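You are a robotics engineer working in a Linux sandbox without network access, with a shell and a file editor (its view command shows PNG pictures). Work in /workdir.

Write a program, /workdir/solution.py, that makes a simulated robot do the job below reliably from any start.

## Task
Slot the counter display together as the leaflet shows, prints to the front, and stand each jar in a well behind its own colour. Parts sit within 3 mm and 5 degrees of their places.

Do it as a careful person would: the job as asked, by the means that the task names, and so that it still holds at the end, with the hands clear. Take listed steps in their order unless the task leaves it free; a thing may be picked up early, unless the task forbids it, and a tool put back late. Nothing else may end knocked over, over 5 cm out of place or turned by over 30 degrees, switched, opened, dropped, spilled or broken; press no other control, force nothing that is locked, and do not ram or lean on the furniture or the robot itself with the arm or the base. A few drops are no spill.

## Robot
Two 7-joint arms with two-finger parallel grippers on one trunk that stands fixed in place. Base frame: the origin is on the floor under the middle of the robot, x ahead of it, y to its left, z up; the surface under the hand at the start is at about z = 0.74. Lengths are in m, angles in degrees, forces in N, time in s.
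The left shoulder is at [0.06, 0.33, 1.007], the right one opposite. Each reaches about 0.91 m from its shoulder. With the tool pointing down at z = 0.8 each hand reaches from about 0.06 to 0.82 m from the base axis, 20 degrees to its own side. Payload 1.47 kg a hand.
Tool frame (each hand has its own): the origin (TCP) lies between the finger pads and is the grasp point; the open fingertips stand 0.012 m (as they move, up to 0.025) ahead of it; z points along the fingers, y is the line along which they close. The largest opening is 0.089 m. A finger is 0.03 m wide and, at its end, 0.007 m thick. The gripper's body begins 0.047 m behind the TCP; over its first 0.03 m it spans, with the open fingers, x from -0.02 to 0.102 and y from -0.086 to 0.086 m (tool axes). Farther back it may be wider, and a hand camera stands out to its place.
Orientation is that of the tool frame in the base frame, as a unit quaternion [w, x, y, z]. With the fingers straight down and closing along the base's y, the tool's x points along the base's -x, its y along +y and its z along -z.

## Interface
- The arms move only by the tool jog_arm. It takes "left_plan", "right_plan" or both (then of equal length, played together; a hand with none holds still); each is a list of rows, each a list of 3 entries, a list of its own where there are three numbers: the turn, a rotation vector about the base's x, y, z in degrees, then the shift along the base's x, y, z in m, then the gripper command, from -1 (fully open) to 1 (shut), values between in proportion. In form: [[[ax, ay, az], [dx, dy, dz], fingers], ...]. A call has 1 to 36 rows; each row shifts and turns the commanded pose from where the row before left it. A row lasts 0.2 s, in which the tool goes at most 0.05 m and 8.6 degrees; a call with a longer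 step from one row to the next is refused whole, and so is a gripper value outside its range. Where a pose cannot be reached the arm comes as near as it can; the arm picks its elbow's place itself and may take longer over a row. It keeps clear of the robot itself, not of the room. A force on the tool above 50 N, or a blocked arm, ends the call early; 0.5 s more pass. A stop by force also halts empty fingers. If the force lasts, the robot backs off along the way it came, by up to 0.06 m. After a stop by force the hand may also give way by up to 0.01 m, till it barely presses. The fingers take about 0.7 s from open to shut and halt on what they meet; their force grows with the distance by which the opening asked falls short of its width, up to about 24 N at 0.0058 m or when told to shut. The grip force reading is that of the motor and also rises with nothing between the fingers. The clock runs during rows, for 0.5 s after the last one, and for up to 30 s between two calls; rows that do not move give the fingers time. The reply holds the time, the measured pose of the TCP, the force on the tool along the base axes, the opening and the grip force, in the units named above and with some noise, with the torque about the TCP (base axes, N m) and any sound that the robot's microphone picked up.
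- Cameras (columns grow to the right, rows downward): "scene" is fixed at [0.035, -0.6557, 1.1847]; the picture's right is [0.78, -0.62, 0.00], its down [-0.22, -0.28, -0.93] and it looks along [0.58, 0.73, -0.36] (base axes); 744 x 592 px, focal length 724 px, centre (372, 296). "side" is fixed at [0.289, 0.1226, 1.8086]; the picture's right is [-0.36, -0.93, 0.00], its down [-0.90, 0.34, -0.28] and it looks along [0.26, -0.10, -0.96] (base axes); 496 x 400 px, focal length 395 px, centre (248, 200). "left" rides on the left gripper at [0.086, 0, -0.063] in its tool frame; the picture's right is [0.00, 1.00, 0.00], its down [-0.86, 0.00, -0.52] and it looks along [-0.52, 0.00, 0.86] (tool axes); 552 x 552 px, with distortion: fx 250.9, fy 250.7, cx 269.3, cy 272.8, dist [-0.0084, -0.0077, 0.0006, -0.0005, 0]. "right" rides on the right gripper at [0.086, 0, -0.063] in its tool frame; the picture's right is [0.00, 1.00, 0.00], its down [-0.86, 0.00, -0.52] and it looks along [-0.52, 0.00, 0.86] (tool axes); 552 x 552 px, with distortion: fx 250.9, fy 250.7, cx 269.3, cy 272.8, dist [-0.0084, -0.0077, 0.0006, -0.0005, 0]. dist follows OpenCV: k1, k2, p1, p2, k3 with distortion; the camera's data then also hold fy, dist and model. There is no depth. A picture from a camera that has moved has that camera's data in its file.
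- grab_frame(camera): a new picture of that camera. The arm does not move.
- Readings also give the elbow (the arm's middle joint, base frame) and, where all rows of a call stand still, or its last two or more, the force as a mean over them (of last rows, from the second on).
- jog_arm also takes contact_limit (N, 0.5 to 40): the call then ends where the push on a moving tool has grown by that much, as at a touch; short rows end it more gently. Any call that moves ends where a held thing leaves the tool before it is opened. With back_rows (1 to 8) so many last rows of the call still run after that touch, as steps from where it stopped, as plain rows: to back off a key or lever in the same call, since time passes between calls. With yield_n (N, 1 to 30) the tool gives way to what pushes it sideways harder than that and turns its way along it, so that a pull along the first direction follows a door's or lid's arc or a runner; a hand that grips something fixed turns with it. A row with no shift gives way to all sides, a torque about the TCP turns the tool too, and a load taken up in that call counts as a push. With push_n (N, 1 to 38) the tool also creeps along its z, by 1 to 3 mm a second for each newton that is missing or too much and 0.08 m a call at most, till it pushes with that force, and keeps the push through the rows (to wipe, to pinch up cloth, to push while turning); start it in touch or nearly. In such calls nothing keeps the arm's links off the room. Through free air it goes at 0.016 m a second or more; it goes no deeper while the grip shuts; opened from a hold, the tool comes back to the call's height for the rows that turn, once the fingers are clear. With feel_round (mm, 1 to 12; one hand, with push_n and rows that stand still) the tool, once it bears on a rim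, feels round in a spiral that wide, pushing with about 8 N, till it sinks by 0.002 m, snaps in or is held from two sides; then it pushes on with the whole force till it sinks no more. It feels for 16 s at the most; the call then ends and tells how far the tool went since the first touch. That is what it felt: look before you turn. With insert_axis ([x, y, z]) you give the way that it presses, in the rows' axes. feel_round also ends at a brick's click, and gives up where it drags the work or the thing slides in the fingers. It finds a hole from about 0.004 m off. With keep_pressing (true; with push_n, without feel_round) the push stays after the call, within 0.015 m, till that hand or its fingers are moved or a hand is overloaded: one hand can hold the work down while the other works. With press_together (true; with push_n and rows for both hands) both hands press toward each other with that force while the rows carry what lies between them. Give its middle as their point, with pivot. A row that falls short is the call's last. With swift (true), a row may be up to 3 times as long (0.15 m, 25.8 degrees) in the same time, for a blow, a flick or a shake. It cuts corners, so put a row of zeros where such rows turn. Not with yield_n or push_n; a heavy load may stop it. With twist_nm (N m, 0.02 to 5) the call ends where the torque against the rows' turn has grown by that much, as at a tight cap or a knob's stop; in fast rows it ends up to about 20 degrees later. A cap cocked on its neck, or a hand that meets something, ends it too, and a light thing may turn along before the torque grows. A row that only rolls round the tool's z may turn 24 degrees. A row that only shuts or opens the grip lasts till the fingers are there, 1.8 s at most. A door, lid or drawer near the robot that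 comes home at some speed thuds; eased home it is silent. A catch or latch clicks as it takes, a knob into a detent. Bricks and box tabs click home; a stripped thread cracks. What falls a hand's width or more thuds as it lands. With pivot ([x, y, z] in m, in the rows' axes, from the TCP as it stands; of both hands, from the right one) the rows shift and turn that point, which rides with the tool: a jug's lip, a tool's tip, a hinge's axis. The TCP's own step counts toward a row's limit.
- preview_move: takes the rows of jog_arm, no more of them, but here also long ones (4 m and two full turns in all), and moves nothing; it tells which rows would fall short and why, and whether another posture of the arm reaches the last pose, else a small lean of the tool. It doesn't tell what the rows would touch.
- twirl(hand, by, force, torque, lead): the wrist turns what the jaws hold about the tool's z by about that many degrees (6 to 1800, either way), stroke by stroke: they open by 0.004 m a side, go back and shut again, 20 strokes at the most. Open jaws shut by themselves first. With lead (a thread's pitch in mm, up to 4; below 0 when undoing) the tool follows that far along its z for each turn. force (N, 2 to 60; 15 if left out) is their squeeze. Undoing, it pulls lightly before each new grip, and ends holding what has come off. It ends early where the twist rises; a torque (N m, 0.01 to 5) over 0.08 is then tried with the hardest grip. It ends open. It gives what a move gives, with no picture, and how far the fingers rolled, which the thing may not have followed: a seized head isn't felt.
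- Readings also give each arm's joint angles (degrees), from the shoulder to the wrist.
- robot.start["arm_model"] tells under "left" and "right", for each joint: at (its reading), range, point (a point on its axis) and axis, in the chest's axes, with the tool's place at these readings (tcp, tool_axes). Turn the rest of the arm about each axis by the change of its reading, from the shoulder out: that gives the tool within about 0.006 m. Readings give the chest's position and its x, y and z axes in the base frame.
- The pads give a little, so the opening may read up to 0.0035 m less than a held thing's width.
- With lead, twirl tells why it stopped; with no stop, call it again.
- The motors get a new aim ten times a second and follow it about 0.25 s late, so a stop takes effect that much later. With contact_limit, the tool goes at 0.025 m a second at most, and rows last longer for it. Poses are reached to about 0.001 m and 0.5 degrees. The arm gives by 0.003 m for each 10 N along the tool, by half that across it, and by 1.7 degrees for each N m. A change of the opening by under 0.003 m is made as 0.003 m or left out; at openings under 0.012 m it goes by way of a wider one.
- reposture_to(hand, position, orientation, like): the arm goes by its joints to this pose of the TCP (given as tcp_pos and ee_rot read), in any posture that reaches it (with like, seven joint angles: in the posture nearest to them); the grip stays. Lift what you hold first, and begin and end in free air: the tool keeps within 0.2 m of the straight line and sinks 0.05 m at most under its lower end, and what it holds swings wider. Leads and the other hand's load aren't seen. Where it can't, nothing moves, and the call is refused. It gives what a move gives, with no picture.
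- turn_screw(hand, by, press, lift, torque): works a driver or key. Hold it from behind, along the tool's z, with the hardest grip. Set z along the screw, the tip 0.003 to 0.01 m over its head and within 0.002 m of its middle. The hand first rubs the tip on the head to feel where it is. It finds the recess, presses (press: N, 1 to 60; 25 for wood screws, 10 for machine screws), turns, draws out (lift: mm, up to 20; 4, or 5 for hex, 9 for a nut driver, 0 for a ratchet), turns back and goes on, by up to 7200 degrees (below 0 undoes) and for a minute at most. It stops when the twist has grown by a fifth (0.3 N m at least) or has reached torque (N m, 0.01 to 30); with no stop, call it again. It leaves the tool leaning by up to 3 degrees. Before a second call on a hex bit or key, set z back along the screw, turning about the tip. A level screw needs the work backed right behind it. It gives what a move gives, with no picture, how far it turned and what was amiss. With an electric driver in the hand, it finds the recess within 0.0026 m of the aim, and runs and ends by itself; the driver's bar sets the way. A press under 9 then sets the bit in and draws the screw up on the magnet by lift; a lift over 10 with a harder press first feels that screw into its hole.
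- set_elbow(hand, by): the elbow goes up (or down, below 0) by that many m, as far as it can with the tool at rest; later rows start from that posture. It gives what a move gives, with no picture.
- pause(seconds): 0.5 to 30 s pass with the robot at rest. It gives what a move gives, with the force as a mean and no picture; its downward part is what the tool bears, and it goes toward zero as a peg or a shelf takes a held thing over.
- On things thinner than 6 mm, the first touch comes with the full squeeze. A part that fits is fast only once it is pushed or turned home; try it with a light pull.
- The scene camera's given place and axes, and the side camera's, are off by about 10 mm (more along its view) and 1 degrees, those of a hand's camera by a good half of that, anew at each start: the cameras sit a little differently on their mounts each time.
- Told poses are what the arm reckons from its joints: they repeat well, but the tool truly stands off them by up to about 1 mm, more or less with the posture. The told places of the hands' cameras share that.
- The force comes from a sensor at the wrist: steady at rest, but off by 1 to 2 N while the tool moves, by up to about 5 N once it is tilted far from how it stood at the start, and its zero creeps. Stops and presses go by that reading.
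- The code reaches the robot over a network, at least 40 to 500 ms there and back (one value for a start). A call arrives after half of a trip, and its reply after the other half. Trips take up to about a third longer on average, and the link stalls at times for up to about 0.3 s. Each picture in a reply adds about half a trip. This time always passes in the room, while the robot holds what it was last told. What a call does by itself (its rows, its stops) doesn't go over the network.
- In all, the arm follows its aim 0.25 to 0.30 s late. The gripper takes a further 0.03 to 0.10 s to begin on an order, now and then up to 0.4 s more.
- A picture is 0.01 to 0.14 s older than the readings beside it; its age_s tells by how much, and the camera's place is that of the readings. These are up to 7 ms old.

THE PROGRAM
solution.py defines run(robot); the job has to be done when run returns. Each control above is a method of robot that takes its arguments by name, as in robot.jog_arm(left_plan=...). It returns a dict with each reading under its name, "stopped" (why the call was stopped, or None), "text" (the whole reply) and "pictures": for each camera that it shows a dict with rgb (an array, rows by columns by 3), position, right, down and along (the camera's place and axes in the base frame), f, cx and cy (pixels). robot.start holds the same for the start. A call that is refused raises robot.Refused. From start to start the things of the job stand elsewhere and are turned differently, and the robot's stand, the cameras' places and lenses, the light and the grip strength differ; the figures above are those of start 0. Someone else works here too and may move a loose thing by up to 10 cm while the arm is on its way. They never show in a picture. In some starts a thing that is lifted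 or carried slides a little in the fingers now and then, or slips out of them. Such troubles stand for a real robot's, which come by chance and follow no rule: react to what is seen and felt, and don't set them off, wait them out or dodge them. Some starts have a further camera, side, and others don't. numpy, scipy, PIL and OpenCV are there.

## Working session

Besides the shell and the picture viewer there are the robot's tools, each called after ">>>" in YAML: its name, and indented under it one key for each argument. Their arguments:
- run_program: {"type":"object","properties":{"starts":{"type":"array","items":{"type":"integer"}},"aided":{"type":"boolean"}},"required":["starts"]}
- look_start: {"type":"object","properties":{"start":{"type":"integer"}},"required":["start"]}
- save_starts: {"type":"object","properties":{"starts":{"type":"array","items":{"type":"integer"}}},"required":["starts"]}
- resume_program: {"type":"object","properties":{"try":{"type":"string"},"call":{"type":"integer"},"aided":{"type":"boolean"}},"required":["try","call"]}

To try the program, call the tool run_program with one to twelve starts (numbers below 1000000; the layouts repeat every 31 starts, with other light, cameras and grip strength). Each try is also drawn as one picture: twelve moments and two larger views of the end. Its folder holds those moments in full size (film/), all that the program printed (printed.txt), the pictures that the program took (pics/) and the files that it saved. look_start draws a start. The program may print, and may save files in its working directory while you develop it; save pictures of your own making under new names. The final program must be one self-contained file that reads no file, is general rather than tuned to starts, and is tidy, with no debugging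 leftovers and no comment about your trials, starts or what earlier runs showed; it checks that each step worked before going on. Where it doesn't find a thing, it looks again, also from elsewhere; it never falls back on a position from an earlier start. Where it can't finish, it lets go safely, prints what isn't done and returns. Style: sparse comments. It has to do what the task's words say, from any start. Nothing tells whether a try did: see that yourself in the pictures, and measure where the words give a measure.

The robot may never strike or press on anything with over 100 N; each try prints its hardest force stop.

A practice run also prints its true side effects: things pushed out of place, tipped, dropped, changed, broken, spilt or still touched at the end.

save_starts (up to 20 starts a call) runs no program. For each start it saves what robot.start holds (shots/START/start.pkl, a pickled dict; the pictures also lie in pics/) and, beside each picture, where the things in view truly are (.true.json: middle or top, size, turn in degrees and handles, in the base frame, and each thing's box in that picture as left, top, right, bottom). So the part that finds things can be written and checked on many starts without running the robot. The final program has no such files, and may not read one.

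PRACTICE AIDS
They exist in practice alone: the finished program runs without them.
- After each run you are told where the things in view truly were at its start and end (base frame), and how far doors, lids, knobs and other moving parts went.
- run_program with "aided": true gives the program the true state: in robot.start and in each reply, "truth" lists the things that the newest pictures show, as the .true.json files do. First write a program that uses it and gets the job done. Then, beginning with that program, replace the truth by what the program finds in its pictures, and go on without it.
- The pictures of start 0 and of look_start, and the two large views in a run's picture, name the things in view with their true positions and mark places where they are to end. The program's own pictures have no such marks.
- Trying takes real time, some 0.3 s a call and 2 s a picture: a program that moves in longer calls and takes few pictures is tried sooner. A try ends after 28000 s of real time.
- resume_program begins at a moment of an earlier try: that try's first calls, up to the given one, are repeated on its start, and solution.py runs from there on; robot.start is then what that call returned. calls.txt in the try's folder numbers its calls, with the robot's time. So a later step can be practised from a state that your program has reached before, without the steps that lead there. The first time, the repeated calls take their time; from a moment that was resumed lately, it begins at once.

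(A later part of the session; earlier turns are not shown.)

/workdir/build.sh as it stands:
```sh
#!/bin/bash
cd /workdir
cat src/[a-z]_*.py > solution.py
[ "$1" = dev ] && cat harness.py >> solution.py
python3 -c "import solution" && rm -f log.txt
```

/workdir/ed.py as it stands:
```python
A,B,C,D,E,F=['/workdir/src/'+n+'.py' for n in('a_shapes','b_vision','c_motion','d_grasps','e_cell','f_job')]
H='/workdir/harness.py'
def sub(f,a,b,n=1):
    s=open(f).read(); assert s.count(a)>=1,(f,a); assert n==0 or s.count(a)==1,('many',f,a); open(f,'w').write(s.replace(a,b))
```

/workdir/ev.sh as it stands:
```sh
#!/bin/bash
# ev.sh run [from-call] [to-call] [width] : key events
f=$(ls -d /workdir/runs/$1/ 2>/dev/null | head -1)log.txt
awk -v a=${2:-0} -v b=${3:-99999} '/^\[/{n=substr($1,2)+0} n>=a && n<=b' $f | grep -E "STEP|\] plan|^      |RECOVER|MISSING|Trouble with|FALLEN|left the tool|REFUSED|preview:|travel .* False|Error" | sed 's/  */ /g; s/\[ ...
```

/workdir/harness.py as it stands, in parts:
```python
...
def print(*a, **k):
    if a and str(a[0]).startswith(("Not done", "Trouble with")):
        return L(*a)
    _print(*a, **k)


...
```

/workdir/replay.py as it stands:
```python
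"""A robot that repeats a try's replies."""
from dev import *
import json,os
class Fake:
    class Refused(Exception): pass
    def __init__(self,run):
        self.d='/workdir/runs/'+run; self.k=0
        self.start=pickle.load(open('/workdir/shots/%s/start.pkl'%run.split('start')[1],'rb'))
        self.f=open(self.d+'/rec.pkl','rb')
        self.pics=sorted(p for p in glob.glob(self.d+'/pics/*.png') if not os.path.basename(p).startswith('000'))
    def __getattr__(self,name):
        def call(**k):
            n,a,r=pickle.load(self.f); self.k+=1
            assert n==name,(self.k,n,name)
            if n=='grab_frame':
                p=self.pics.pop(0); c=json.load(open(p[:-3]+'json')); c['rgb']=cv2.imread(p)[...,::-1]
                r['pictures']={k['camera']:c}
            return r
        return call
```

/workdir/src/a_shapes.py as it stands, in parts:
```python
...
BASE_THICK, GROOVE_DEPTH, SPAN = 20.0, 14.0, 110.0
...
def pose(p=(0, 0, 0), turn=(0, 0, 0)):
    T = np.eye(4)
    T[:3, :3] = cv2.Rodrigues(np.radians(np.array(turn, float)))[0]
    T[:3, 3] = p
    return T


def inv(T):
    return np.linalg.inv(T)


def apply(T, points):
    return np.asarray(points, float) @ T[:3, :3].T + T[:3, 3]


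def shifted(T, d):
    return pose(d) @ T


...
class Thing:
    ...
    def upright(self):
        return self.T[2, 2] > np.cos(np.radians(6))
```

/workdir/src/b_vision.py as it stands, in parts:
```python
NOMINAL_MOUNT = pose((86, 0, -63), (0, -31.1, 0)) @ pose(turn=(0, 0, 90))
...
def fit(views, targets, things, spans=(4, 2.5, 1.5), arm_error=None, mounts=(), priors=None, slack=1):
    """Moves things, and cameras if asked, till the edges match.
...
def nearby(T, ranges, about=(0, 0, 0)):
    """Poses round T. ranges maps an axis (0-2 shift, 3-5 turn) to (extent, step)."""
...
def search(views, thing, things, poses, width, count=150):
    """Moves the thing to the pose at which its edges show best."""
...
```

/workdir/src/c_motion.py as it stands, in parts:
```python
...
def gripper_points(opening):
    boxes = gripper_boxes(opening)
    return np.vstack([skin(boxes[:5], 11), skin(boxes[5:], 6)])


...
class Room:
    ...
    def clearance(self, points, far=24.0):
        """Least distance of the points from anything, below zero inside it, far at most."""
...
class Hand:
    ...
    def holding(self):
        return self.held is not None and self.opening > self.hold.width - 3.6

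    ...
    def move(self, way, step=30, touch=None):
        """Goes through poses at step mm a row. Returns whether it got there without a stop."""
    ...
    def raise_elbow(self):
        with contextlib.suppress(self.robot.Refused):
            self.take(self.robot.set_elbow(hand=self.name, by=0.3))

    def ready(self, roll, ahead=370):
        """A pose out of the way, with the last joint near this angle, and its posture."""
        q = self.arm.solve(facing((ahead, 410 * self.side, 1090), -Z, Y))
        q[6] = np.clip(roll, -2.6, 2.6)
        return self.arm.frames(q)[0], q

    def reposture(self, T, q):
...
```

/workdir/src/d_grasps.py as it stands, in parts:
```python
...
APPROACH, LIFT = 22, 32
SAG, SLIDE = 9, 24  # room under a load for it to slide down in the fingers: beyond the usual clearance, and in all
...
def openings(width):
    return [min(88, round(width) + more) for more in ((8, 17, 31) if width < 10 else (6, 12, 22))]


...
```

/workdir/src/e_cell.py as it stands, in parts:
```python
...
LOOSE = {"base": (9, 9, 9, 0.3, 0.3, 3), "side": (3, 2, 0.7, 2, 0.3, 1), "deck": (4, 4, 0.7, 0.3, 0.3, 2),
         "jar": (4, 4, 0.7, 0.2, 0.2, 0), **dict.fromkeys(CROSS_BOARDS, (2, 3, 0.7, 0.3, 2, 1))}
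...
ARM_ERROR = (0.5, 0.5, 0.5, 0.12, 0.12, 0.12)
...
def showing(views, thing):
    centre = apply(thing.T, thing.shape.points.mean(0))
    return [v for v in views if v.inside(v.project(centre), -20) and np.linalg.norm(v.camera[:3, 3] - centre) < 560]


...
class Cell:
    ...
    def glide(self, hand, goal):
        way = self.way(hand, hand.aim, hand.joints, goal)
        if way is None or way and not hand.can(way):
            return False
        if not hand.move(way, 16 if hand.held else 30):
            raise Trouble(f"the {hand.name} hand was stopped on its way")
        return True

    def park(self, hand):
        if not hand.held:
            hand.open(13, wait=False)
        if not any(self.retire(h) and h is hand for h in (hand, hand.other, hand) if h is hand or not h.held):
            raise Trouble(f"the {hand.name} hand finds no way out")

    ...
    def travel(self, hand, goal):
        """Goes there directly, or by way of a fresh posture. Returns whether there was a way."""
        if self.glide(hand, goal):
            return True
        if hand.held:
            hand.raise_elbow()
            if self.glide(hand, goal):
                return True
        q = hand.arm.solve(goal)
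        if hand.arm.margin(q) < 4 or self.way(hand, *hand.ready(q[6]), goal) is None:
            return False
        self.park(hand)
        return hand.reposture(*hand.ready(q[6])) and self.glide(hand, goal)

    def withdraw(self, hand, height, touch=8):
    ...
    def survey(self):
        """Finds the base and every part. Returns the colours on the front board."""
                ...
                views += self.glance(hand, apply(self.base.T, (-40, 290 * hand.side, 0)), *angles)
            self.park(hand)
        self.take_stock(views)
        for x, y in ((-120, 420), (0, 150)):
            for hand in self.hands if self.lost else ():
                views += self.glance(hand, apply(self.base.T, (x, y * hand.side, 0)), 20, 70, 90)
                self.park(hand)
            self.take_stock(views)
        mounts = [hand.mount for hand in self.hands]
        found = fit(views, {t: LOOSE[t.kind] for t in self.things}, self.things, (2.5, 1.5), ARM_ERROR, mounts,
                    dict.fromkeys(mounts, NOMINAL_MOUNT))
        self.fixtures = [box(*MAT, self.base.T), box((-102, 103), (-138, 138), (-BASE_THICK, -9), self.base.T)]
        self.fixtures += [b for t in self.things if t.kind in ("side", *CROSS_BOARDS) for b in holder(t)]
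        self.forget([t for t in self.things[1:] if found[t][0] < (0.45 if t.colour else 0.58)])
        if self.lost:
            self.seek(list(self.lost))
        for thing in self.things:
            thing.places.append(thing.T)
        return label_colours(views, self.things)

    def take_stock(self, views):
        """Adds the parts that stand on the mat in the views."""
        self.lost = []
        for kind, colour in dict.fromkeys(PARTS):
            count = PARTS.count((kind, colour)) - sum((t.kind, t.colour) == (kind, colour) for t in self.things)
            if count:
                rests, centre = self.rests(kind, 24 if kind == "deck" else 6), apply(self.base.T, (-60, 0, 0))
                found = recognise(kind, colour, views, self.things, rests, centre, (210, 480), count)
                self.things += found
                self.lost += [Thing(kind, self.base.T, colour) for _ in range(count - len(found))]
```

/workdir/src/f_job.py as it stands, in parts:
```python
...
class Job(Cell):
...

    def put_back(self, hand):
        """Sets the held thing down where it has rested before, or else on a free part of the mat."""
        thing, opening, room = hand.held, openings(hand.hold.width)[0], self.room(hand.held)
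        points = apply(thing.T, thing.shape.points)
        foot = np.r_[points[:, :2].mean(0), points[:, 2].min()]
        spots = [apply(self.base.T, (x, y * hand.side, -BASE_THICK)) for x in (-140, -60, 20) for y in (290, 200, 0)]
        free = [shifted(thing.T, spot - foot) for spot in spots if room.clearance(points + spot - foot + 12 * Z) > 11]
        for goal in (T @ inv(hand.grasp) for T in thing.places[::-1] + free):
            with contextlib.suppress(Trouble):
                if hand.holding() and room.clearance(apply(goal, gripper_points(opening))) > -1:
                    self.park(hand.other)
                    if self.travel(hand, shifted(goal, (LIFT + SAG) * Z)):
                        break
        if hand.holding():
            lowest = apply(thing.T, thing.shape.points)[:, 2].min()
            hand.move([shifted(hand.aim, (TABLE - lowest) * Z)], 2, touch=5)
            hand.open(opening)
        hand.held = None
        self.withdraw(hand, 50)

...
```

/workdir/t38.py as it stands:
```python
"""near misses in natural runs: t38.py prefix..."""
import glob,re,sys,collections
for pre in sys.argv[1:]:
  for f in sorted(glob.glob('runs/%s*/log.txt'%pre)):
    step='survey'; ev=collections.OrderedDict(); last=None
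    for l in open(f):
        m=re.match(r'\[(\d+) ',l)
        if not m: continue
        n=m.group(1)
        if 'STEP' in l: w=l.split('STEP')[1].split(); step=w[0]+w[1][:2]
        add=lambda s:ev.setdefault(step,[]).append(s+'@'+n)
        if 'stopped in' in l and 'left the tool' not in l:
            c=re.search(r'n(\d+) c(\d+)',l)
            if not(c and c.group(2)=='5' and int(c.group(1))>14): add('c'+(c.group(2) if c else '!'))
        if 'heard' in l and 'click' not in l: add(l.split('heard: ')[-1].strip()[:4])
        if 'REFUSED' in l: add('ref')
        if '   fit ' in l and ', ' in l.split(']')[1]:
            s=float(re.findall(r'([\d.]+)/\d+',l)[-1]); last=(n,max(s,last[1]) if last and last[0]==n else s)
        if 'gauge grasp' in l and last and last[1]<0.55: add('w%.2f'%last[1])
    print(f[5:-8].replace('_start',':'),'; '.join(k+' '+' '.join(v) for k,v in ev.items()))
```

>>> resume_program:
  try: "019_start4"
  call: 422

```text
start 4: the program ran to its end; ended at 978 s after 5 calls; force stops 0; side effects: none; picture: runs/038_start4/film.png
truly, at the start (base frame, m): stepped side board middle [0.673, -0.207, 0.816], turned -90.0 degrees; stepped side board middle [0.673, -0.255, 0.816], turned -90.0 degrees; jar deck middle [0.517, 0.25, 0.756], turned -90.0 degrees; jar deck middle [0.517, -0.035, 0.756], turned -90.0 degrees; low front board middle [0.585, 0.25, 0.771], turned -90.0 degrees; riser board middle [0.696, 0.25, 0.793], turned -90.0 degrees; tall back board middle [0.752, 0.25, 0.831], turned -90.0 degrees; header sign middle [0.64, 0.25, 0.794], turned -90.0 degrees; pine bath salts jar middle [0.73, -0.32, 0.777], turned -104.0 degrees; lemon bath salts jar middle [0.59, -0.4, 0.777], turned -77.0 degrees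; rose bath salts jar middle [0.52, -0.24, 0.777], turned -100.0 degrees; lake bath salts jar middle [0.73, -0.4, 0.777], turned -73.0 degrees; pine bath salts jar middle [0.59, -0.32, 0.777], turned -96.0 degrees; lemon bath salts jar middle [0.66, -0.4, 0.777], turned -69.0 degrees; rose bath salts jar middle [0.66, -0.32, 0.777], turned -92.0 degrees; lake bath salts jar middle [0.52, -0.36, 0.777], turned -115.0 degrees
truly, at the end (base frame, m): stepped side board middle [0.67, 0.075, 0.822], turned -90.0 degrees; stepped side board middle [0.671, -0.145, 0.822], turned -90.0 degrees; jar deck middle [0.706, -0.035, 0.851], turned -90.0 degrees; jar deck middle [0.632, -0.035, 0.806], turned -90.0 degrees; low front board middle [0.6, -0.035, 0.791], turned -90.0 degrees; riser board middle [0.673, -0.035, 0.813], turned -90.0 degrees; tall back board middle [0.739, -0.035, 0.851], turned -90.0 degrees; header sign middle [0.739, -0.035, 0.951], turned -90.0 degrees; pine bath salts jar middle [0.707, 0.044, 0.876], turned -67.0 degrees; lemon bath salts jar middle [0.59, -0.4, 0.777], turned -77.0 degrees; rose bath salts jar middle [0.52, -0.24, 0.777], turned -100.0 degrees; lake bath salts jar middle [0.73, -0.4, 0.777], turned -73.0 degrees; pine bath salts jar middle [0.59, -0.32, 0.777], turned -96.0 degrees; lemon bath salts jar middle [0.705, -0.008, 0.876], turned -29.0 degrees; rose bath salts jar middle [0.66, -0.32, 0.777], turned -92.0 degrees; lake bath salts jar middle [0.52, -0.36, 0.777], turned -115.0 degrees
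right [-86.  39. 112. 102. 144. -95.  12.] [ 368. -410. 1090.]
True
True [ -10.   -0.    1.   97.    0.   83. -110.]
[ -10.   -0.    1.   97.    0.   83. -110.]
-2.0 530 True [ -10.   -0.    0.   97.    0.   83. -115.]
-2.0 370 True [ -12.  -30.   -2.  125.   -1.   86. -114.]
```

```bash
cd /workdir; cat > e28.py <<'EOF'
from ed import *
sub(E,'''        self.park(hand)
        return hand.reposture(*hand.ready(q[6])) and self.glide(hand, goal)
''','''        return self.refresh(hand, q[6]) and self.glide(hand, goal)

    def refresh(self, hand, roll):
        """Takes the ready posture; from a twisted one by way of a pose in which the upper arm stands upright."""
        self.park(hand)
        if hand.reposture(*hand.ready(roll)):
            return True
        self.glide(hand, shifted(hand.aim, 160 * X))
        hand.raise_elbow()
        return any(hand.reposture(*hand.ready(r, 530)) for r in (roll, 0, -roll)) and hand.reposture(*hand.ready(roll))
''')
sub(E,'''        mounts = [hand.mount for hand in self.hands]
        found = fit(views, {t: LOOSE[t.kind] for t in self.things}, self.things, (2.5, 1.5), ARM_ERROR, mounts,
                    dict.fromkeys(mounts, NOMINAL_MOUNT))
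''','''        self.adjust(views)
        for thing in (t for t in self.things[1:] if not t.colour):  # rows of labels and wells also match one place off
            lengthwise = nearby(thing.T, {int(thing.kind != "side"): (110, 1)})
            search(showing(views, thing), thing, self.things, lengthwise, 1.8)
        found = self.adjust(views)
''')
sub(E,'''    def take_stock(self, views):
''','''    def adjust(self, views):
        """Fits all the things and both cameras together."""
        priors = {hand.mount: NOMINAL_MOUNT for hand in self.hands}
        targets = {thing: LOOSE[thing.kind] for thing in self.things}
        return fit(views, targets, self.things, (2.5, 1.5), ARM_ERROR, list(priors), priors)

    def take_stock(self, views):
''')
sub(F,'''    def put_back(self, hand):
        """Sets the held thing down where it has rested before, or else on a free part of the mat."""
        thing, opening, room = hand.held, openings(hand.hold.width)[0], self.room(hand.held)
        points = apply(thing.T, thing.shape.points)
        foot = np.r_[points[:, :2].mean(0), points[:, 2].min()]
        spots = [apply(self.base.T, (x, y * hand.side, -BASE_THICK)) for x in (-140, -60, 20) for y in (290, 200, 0)]
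        free = [shifted(thing.T, spot - foot) for spot in spots if room.clearance(points + spot - foot + 12 * Z) > 11]
        for goal in (T @ inv(hand.grasp) for T in thing.places[::-1] + free):
            with contextlib.suppress(Trouble):
                if hand.holding() and room.clearance(apply(goal, gripper_points(opening))) > -1:
                    self.park(hand.other)
                    if self.travel(hand, shifted(goal, (LIFT + SAG) * Z)):
                        break
        if hand.holding():
''','''    def resting_places(self, thing, side):
        """Where a thing has rested before, then the free parts of the mat."""
        places, room = thing.places[::-1], self.room(thing)
        for yaw, x, y in itertools.product((0, 45, -45, 90), (-140, -60, 20), (290, 200, 0)):
            T = pose(turn=yaw * Z) @ thing.T
            points = apply(T, thing.shape.points)
            shift = apply(self.base.T, (x, y * side, -BASE_THICK)) - (*points[:, :2].mean(0), points[:, 2].min())
            if room.clearance(points + shift + 12 * Z) > 11:
                places.append(shifted(T, shift))
        return places

    def carry_to_rest(self, hand, opening):
        """Brings the held thing over a resting place or, failing that, over the mat at least."""
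        thing, room = hand.held, self.room(hand.held)
        for goal in [T @ inv(hand.grasp) for T in self.resting_places(thing, hand.side)]:
            with contextlib.suppress(Trouble):
                if hand.holding() and room.clearance(apply(goal, gripper_points(opening))) > -1:
                    self.park(hand.other)
                    if self.travel(hand, shifted(goal, (LIFT + SAG) * Z)):
                        return
        if hand.holding():
            here = apply(inv(self.base.T) @ thing.T, thing.shape.middle)[:2]
            inward = self.base.T[:3, :2] @ (np.clip(here, (-120, -340), (20, 340)) - here)
            hand.move([shifted(hand.aim, inward)], 4, touch=8)

    def put_back(self, hand):
        thing, opening = hand.held, openings(hand.hold.width)[0]
        self.carry_to_rest(hand, opening)
        if hand.holding():
''')
EOF
python3 e28.py; ./build.sh dev; python3 lint.py; awk 'length>120' src/*.py; cat > t44.py <<'EOF'
from replay import *
import time
job=Job(Fake('032_start163'))
job.seek=lambda lost: print('lost',[t.kind for t in lost])
t=time.process_time()
print(job.survey(),time.process_time()-t)
for t in job.things: print(t.colour or t.kind,t.T[:3,3].round(1),end='; ')
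EOF
python3 t44.py
```

```text
unused local _inject job 2161
unused arg _legs a
lost ['deck']
['pine', 'lemon', 'rose', 'lake'] 52.295102684
base [669.   66.3 769. ]; back [750.8 351.2 749. ]; header [639.5 351.3 748.9]; riser [694.8 351.3 749.4]; front [583.7 351.1 749.8]; side [ 671.5 -105.6  749.5]; side [ 671.4 -153.5  749.4]; deck [515.7  66.3 749.7]; pine [ 588.5 -218.5  749.1]; pine [ 728.7 -218.8  748. ]; lemon [ 588.5 -298.2  748.7]; lemon [ 658.4 -298.6  748.7]; rose [ 658.1 -218.3  748.6]; rose [ 518.7 -138.   749. ]; lake [ 518.6 -258.3  749. ]; lake [ 728.2 -298.6  748.5]; 
```

```bash
cd /workdir; for s in 164 176 177 178 179 180 181; do echo "== $s"; ./ev.sh 032_start$s 0 9999 170 | grep -E "MISS|FALLEN|RECOV|left the tool|REFUSED|Error"; done; python3 t38.py 032 2>&1 | tail -25 | cut -c1-200
```

```text
== 164
[359] FALLEN pine [712.4 -277.7 774.9] tilt 0 true [([713, -277, 777], 0), ([590, -270, 777], 0)]
== 176
== 177
[524] jog l n8 [507.5 -27.8 857.4] F [0 -0.2 0.] w0.0 J7 -128 stopped in row 7 (left hand): the held thing left the tool; the commanded pose is now the measured one
[524] RECOVER Trouble('the left hand was stopped on its way')
[548] FALLEN rose [476.9 -31.5 777.3] tilt 0 true [([478, -32, 777], 0), ([607, 139, 876], 0)]
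== 178
[179] jog l n11 [552.7 66.1 848.8] F [-0.3 0.2 0.2] w0.0 J7 -64 stopped in row 4 (left hand): the held thing left the tool; the commanded pose is now the measured one
[179] RECOVER Trouble('the left hand was stopped on its way')
[204] FALLEN deck [532.7 65.3 756.2] tilt 1 true [([517, 350, 756], 0), ([532, 65, 756], 0)]
[330] jog l n10 c15 [586.2 349.7 853.2] F [0.5 0.4 -0.1] w0.0 J7 -77 stopped in row 9 (left hand): the held thing left the tool; the commanded pose is now the measured on
[330] RECOVER Trouble('it does not lift')
[355] FALLEN front [585. 350.7 770.7] tilt 0 true [([585, 350, 771], 0)]
[492] jog l n23 [523.1 -127.6 885.2] F [1.3 0.5 -0.4] w0.0 J7 -111 stopped in row 5 (left hand): the held thing left the tool; the commanded pose is now the measured one
[492] RECOVER Trouble('the left hand was stopped on its way')
[517] FALLEN rose [498.8 -95.5 768.] tilt 88 true [([499, -96, 767], 90), ([660, -220, 777], 0)]
== 179
== 180
[423] jog r n7 c15 [630.2 -299.5 850.1] F [-0.2 0.3 0.2] w25.0 J7 -159 stopped in row 7 (right hand): the held thing left the tool; the commanded pose is now the measured
[423] RECOVER Trouble('it does not lift')
[448] FALLEN lake [630.3 -299.5 776.3] tilt 0 true [([630, -300, 777], 0), ([420, -260, 777], 0)]
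[519] jog r n11 [506.7 -197.8 854.1] F [-0.1 0.8 -0.1] w0.0 J7 -153 stopped in row 6 (right hand): the held thing left the tool; the commanded pose is now the measured on
[519] RECOVER Trouble('the right hand was stopped on its way')
[544] FALLEN lemon [498.5 -228. 777.6] tilt 0 true [([499, -228, 777], 0), ([607, 91, 876], 0)]
== 181
032:163 6fr ref@441 thud@449
032:164 
032:176 
032:177 
032:178 4ba w0.51@289
032:179 
032:180 
032:181 
```

```bash
cd /workdir; rm -rf old/src_v6; cp -r src old/src_v6; ./build.sh; wc -l solution.py; grep -n "harness\|pickle\|open(\"\|truth" solution.py | head; ls runs/032_start164 | grep -v "^fit\|^v[0-9]\|^state"; md5sum solution.py
```

```text
2133 solution.py
calls.txt
end.pkl
film
film.png
log.txt
pics
printed.txt
rec.pkl
solution.py
b671dce329dcfdd3ce0de73b68f809f3  solution.py
```

>>> run_program:
  starts: [200,201,202,203,204,205]

```text
start 200: the program ran to its end; ended at 1035 s after 628 calls; force stops 0; side effects: none; picture: runs/039_start200/film.png
truly, at the start (base frame, m): stepped side board middle [0.623, -0.157, 0.816], turned -90.0 degrees; stepped side board middle [0.623, -0.205, 0.816], turned -90.0 degrees; jar deck middle [0.449, 0.315, 0.756], turned 103.0 degrees; jar deck middle [0.467, 0.015, 0.756], turned -90.0 degrees; low front board middle [0.535, 0.3, 0.771], turned -90.0 degrees; riser board middle [0.646, 0.3, 0.793], turned -90.0 degrees; tall back board middle [0.702, 0.3, 0.831], turned -90.0 degrees; header sign middle [0.59, 0.3, 0.794], turned -90.0 degrees; pine bath salts jar middle [0.7, -0.276, 0.777], turned 180.0 degrees; lemon bath salts jar middle [0.54, -0.35, 0.777], turned -77.0 degrees; rose bath salts jar middle [0.46, -0.217, 0.777], turned -80.0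 degrees; lake bath salts jar middle [0.68, -0.35, 0.777], turned -73.0 degrees; pine bath salts jar middle [0.54, -0.27, 0.777], turned -96.0 degrees; lemon bath salts jar middle [0.61, -0.35, 0.777], turned -69.0 degrees; rose bath salts jar middle [0.609, -0.283, 0.777], turned 135.0 degrees; lake bath salts jar middle [0.47, -0.31, 0.777], turned -115.0 degrees
truly, at the end (base frame, m): stepped side board middle [0.621, 0.125, 0.822], turned -90.0 degrees; stepped side board middle [0.621, -0.095, 0.822], turned -90.0 degrees; jar deck middle [0.655, 0.016, 0.851], turned 90.0 degrees; jar deck middle [0.582, 0.015, 0.806], turned -90.0 degrees; low front board middle [0.549, 0.015, 0.791], turned -90.0 degrees; riser board middle [0.622, 0.015, 0.813], turned -90.0 degrees; tall back board middle [0.688, 0.015, 0.851], turned -90.0 degrees; header sign middle [0.688, 0.015, 0.951], turned -90.0 degrees; pine bath salts jar middle [0.583, 0.093, 0.831], turned -166.0 degrees; lemon bath salts jar middle [0.655, 0.041, 0.876], turned 6.0 degrees; rose bath salts jar middle [0.583, -0.011, 0.831], turned -81.0 degrees; lake bath salts jar middle [0.582, -0.062, 0.831], turned -109.0 degrees; pine bath salts jar middle [0.656, 0.094, 0.876], turned -36.0 degrees; lemon bath salts jar middle [0.583, 0.042, 0.831], turned -121.0 degrees; rose bath salts jar middle [0.655, -0.01, 0.876], turned -158.0 degrees; lake bath salts jar middle [0.656, -0.062, 0.876], turned -91.0 degrees

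start 201: the program ran to its end; ended at 1030 s after 615 calls; force stops 0; side effects: none; picture: runs/039_start201/film.png
truly, at the start (base frame, m): stepped side board middle [0.573, -0.157, 0.816], turned -90.0 degrees; stepped side board middle [0.573, -0.205, 0.816], turned -90.0 degrees; jar deck middle [0.417, 0.3, 0.756], turned -90.0 degrees; jar deck middle [0.417, 0.015, 0.756], turned -90.0 degrees; low front board middle [0.485, 0.3, 0.771], turned -90.0 degrees; riser board middle [0.596, 0.3, 0.793], turned -90.0 degrees; tall back board middle [0.652, 0.3, 0.831], turned -90.0 degrees; header sign middle [0.54, 0.3, 0.794], turned -90.0 degrees; pine bath salts jar middle [0.63, -0.27, 0.777], turned -104.0 degrees; lemon bath salts jar middle [0.489, -0.334, 0.777], turned -15.0 degrees; rose bath salts jar middle [0.411, -0.183, 0.777], turned -16.0 degrees; lake bath salts jar middle [0.63, -0.35, 0.777], turned -73.0 degrees; pine bath salts jar middle [0.49, -0.27, 0.777], turned -96.0 degrees; lemon bath salts jar middle [0.549, -0.328, 0.777], turned -69.0 degrees; rose bath salts jar middle [0.56, -0.27, 0.777], turned -92.0 degrees; lake bath salts jar middle [0.404, -0.297, 0.777], turned -133.0 degrees
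truly, at the end (base frame, m): stepped side board middle [0.57, 0.125, 0.822], turned -90.0 degrees; stepped side board middle [0.57, -0.095, 0.822], turned -90.0 degrees; jar deck middle [0.606, 0.014, 0.851], turned -90.0 degrees; jar deck middle [0.532, 0.015, 0.806], turned -90.0 degrees; low front board middle [0.499, 0.015, 0.791], turned -90.0 degrees; riser board middle [0.572, 0.016, 0.813], turned -90.0 degrees; tall back board middle [0.638, 0.015, 0.851], turned -90.0 degrees; header sign middle [0.638, 0.015, 0.951], turned -90.0 degrees; pine bath salts jar middle [0.607, 0.093, 0.876], turned -60.0 degrees; lemon bath salts jar middle [0.531, 0.042, 0.831], turned -82.0 degrees; rose bath salts jar middle [0.606, -0.011, 0.876], turned 52.0 degrees; lake bath salts jar middle [0.531, -0.062, 0.831], turned -127.0 degrees; pine bath salts jar middle [0.531, 0.094, 0.831], turned -44.0 degrees; lemon bath salts jar middle [0.606, 0.042, 0.876], turned -108.0 degrees; rose bath salts jar middle [0.532, -0.011, 0.831], turned -79.0 degrees; lake bath salts jar middle [0.606, -0.063, 0.876], turned -109.0 degrees
Trouble with the pine jar in the lower deck: it was not seen to sit right.

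start 202: the program ran to its end; ended at 1237 s after 691 calls; force stops 0; side effects: none; picture: runs/039_start202/film.png
truly, at the start (base frame, m): stepped side board middle [0.673, -0.057, 0.816], turned -90.0 degrees; stepped side board middle [0.673, -0.105, 0.816], turned -90.0 degrees; jar deck middle [0.515, 0.432, 0.756], turned -91.0 degrees; jar deck middle [0.517, 0.115, 0.756], turned -90.0 degrees; low front board middle [0.585, 0.4, 0.771], turned -90.0 degrees; riser board middle [0.696, 0.4, 0.793], turned -90.0 degrees; tall back board middle [0.752, 0.4, 0.831], turned -90.0 degrees; header sign middle [0.64, 0.4, 0.794], turned -90.0 degrees; pine bath salts jar middle [0.73, -0.17, 0.777], turned -104.0 degrees; lemon bath salts jar middle [0.59, -0.25, 0.777], turned -77.0 degrees; rose bath salts jar middle [0.522, -0.107, 0.777], turned -38.0 degrees; lake bath salts jar middle [0.746, -0.267, 0.777], turned 171.0 degrees; pine bath salts jar middle [0.59, -0.17, 0.777], turned -96.0 degrees; lemon bath salts jar middle [0.66, -0.25, 0.777], turned -69.0 degrees; rose bath salts jar middle [0.66, -0.17, 0.777], turned -92.0 degrees; lake bath salts jar middle [0.52, -0.21, 0.777], turned -115.0 degrees
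truly, at the end (base frame, m): stepped side board middle [0.67, 0.225, 0.822], turned -90.0 degrees; stepped side board middle [0.671, 0.005, 0.822], turned -90.0 degrees; jar deck middle [0.706, 0.116, 0.851], turned -90.0 degrees; jar deck middle [0.632, 0.116, 0.806], turned 90.0 degrees; low front board middle [0.599, 0.115, 0.791], turned -90.0 degrees; riser board middle [0.673, 0.115, 0.813], turned -90.0 degrees; tall back board middle [0.738, 0.115, 0.851], turned -90.0 degrees; header sign middle [0.738, 0.114, 0.951], turned -90.0 degrees; pine bath salts jar middle [0.631, 0.194, 0.831], turned -66.0 degrees; lemon bath salts jar middle [0.705, 0.142, 0.876], turned 7.0 degrees; rose bath salts jar middle [0.706, 0.09, 0.876], turned -30.0 degrees; lake bath salts jar middle [0.706, 0.038, 0.876], turned -157.0 degrees; pine bath salts jar middle [0.707, 0.193, 0.876], turned -97.0 degrees; lemon bath salts jar middle [0.631, 0.142, 0.831], turned -9.0 degrees; rose bath salts jar middle [0.632, 0.089, 0.831], turned -54.0 degrees; lake bath salts jar middle [0.632, 0.037, 0.831], turned -116.0 degrees
Trouble with the lower deck: the left hand was stopped on its way.
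Trouble with the lemon jar in the upper deck: the right hand was stopped on its way.

start 203: the program ran to its end; ended at 1280 s after 681 calls; force stops 0; side effects: none; picture: runs/039_start203/film.png
truly, at the start (base frame, m): stepped side board middle [0.723, -0.207, 0.816], turned -90.0 degrees; stepped side board middle [0.723, -0.255, 0.816], turned -90.0 degrees; jar deck middle [0.567, 0.25, 0.756], turned -90.0 degrees; jar deck middle [0.567, -0.035, 0.756], turned -90.0 degrees; low front board middle [0.635, 0.25, 0.771], turned -90.0 degrees; riser board middle [0.746, 0.25, 0.793], turned -90.0 degrees; tall back board middle [0.802, 0.25, 0.831], turned -90.0 degrees; header sign middle [0.69, 0.25, 0.794], turned -90.0 degrees; pine bath salts jar middle [0.78, -0.32, 0.777], turned -104.0 degrees; lemon bath salts jar middle [0.64, -0.4, 0.777], turned -77.0 degrees; rose bath salts jar middle [0.57, -0.24, 0.777], turned -100.0 degrees; lake bath salts jar middle [0.78, -0.4, 0.777], turned -73.0 degrees; pine bath salts jar middle [0.63, -0.334, 0.777], turned -23.0 degrees; lemon bath salts jar middle [0.71, -0.4, 0.777], turned -69.0 degrees; rose bath salts jar middle [0.71, -0.32, 0.777], turned -92.0 degrees; lake bath salts jar middle [0.57, -0.36, 0.777], turned -115.0 degrees
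truly, at the end (base frame, m): stepped side board middle [0.721, 0.075, 0.822], turned -90.0 degrees; stepped side board middle [0.721, -0.145, 0.822], turned -90.0 degrees; jar deck middle [0.756, -0.035, 0.851], turned -90.0 degrees; jar deck middle [0.682, -0.035, 0.806], turned -90.0 degrees; low front board middle [0.65, -0.035, 0.791], turned -90.0 degrees; riser board middle [0.723, -0.035, 0.813], turned -90.0 degrees; tall back board middle [0.789, -0.034, 0.851], turned -90.0 degrees; header sign middle [0.789, -0.034, 0.951], turned -90.0 degrees; pine bath salts jar middle [0.756, 0.043, 0.876], turned -60.0 degrees; lemon bath salts jar middle [0.755, -0.01, 0.876], turned -120.0 degrees; rose bath salts jar middle [0.683, -0.06, 0.831], turned -84.0 degrees; lake bath salts jar middle [0.757, -0.114, 0.876], turned -65.0 degrees; pine bath salts jar middle [0.682, 0.044, 0.831], turned -75.0 degrees; lemon bath salts jar middle [0.682, -0.009, 0.831], turned -91.0 degrees; rose bath salts jar middle [0.756, -0.062, 0.876], turned -55.0 degrees; lake bath salts jar middle [0.682, -0.113, 0.831], turned -166.0 degrees

start 204: the program ran to its end; ended at 1073 s after 638 calls; force stops 0; side effects: none; picture: runs/039_start204/film.png
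truly, at the start (base frame, m): stepped side board middle [0.623, -0.107, 0.816], turned -90.0 degrees; stepped side board middle [0.623, -0.155, 0.816], turned -90.0 degrees; jar deck middle [0.453, 0.426, 0.756], turned -81.0 degrees; jar deck middle [0.467, 0.065, 0.756], turned -90.0 degrees; low front board middle [0.535, 0.35, 0.771], turned -90.0 degrees; riser board middle [0.646, 0.35, 0.793], turned -90.0 degrees; tall back board middle [0.702, 0.35, 0.831], turned -90.0 degrees; header sign middle [0.59, 0.35, 0.794], turned -90.0 degrees; pine bath salts jar middle [0.68, -0.22, 0.777], turned -104.0 degrees; lemon bath salts jar middle [0.54, -0.3, 0.777], turned -77.0 degrees; rose bath salts jar middle [0.47, -0.14, 0.777], turned -100.0 degrees; lake bath salts jar middle [0.696, -0.295, 0.777], turned -58.0 degrees; pine bath salts jar middle [0.54, -0.22, 0.777], turned -96.0 degrees; lemon bath salts jar middle [0.61, -0.3, 0.777], turned -69.0 degrees; rose bath salts jar middle [0.61, -0.22, 0.777], turned -92.0 degrees; lake bath salts jar middle [0.47, -0.26, 0.777], turned -115.0 degrees
truly, at the end (base frame, m): stepped side board middle [0.621, 0.175, 0.822], turned -90.0 degrees; stepped side board middle [0.62, -0.045, 0.822], turned -90.0 degrees; jar deck middle [0.655, 0.065, 0.851], turned -90.0 degrees; jar deck middle [0.582, 0.065, 0.806], turned -90.0 degrees; low front board middle [0.55, 0.066, 0.791], turned -90.0 degrees; riser board middle [0.622, 0.066, 0.813], turned -90.0 degrees; tall back board middle [0.689, 0.066, 0.851], turned -90.0 degrees; header sign middle [0.689, 0.065, 0.951], turned -90.0 degrees; pine bath salts jar middle [0.656, 0.144, 0.876], turned -63.0 degrees; lemon bath salts jar middle [0.582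, 0.091, 0.831], turned -62.0 degrees; rose bath salts jar middle [0.582, 0.039, 0.831], turned -5.0 degrees; lake bath salts jar middle [0.654, -0.013, 0.876], turned -37.0 degrees; pine bath salts jar middle [0.583, 0.143, 0.831], turned -74.0 degrees; lemon bath salts jar middle [0.655, 0.092, 0.876], turned -18.0 degrees; rose bath salts jar middle [0.655, 0.039, 0.876], turned -39.0 degrees; lake bath salts jar middle [0.582, -0.014, 0.831], turned -100.0 degrees

start 205: the program ran to its end; ended at 1044 s after 610 calls; force stops 0; side effects: none; picture: runs/039_start205/film.png
truly, at the start (base frame, m): stepped side board middle [0.623, -0.157, 0.816], turned -90.0 degrees; stepped side board middle [0.623, -0.205, 0.816], turned -90.0 degrees; jar deck middle [0.459, 0.334, 0.756], turned -87.0 degrees; jar deck middle [0.467, 0.015, 0.756], turned -90.0 degrees; low front board middle [0.535, 0.3, 0.771], turned -90.0 degrees; riser board middle [0.646, 0.3, 0.793], turned -90.0 degrees; tall back board middle [0.702, 0.3, 0.831], turned -90.0 degrees; header sign middle [0.59, 0.3, 0.794], turned -90.0 degrees; pine bath salts jar middle [0.68, -0.27, 0.777], turned -104.0 degrees; lemon bath salts jar middle [0.54, -0.35, 0.777], turned -77.0 degrees; rose bath salts jar middle [0.47, -0.19, 0.777], turned -100.0 degrees; lake bath salts jar middle [0.68, -0.35, 0.777], turned -73.0 degrees; pine bath salts jar middle [0.537, -0.286, 0.777], turned 14.0 degrees; lemon bath salts jar middle [0.61, -0.35, 0.777], turned -69.0 degrees; rose bath salts jar middle [0.602, -0.268, 0.777], turned -35.0 degrees; lake bath salts jar middle [0.47, -0.31, 0.777], turned -115.0 degrees
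truly, at the end (base frame, m): stepped side board middle [0.62, 0.125, 0.822], turned -90.0 degrees; stepped side board middle [0.621, -0.095, 0.822], turned -90.0 degrees; jar deck middle [0.656, 0.016, 0.851], turned -90.0 degrees; jar deck middle [0.582, 0.016, 0.806], turned -90.0 degrees; low front board middle [0.549, 0.015, 0.791], turned -90.0 degrees; riser board middle [0.622, 0.015, 0.813], turned -90.0 degrees; tall back board middle [0.688, 0.015, 0.851], turned -90.0 degrees; header sign middle [0.688, 0.015, 0.951], turned -90.0 degrees; pine bath salts jar middle [0.657, 0.094, 0.876], turned -58.0 degrees; lemon bath salts jar middle [0.656, 0.043, 0.876], turned 6.0 degrees; rose bath salts jar middle [0.656, -0.009, 0.876], turned -33.0 degrees; lake bath salts jar middle [0.581, -0.063, 0.831], turned -108.0 degrees; pine bath salts jar middle [0.582, 0.094, 0.831], turned 35.0 degrees; lemon bath salts jar middle [0.581, 0.042, 0.831], turned -121.0 degrees; rose bath salts jar middle [0.582, -0.011, 0.831], turned -21.0 degrees; lake bath salts jar middle [0.655, -0.063, 0.876], turned -90.0 degrees
```

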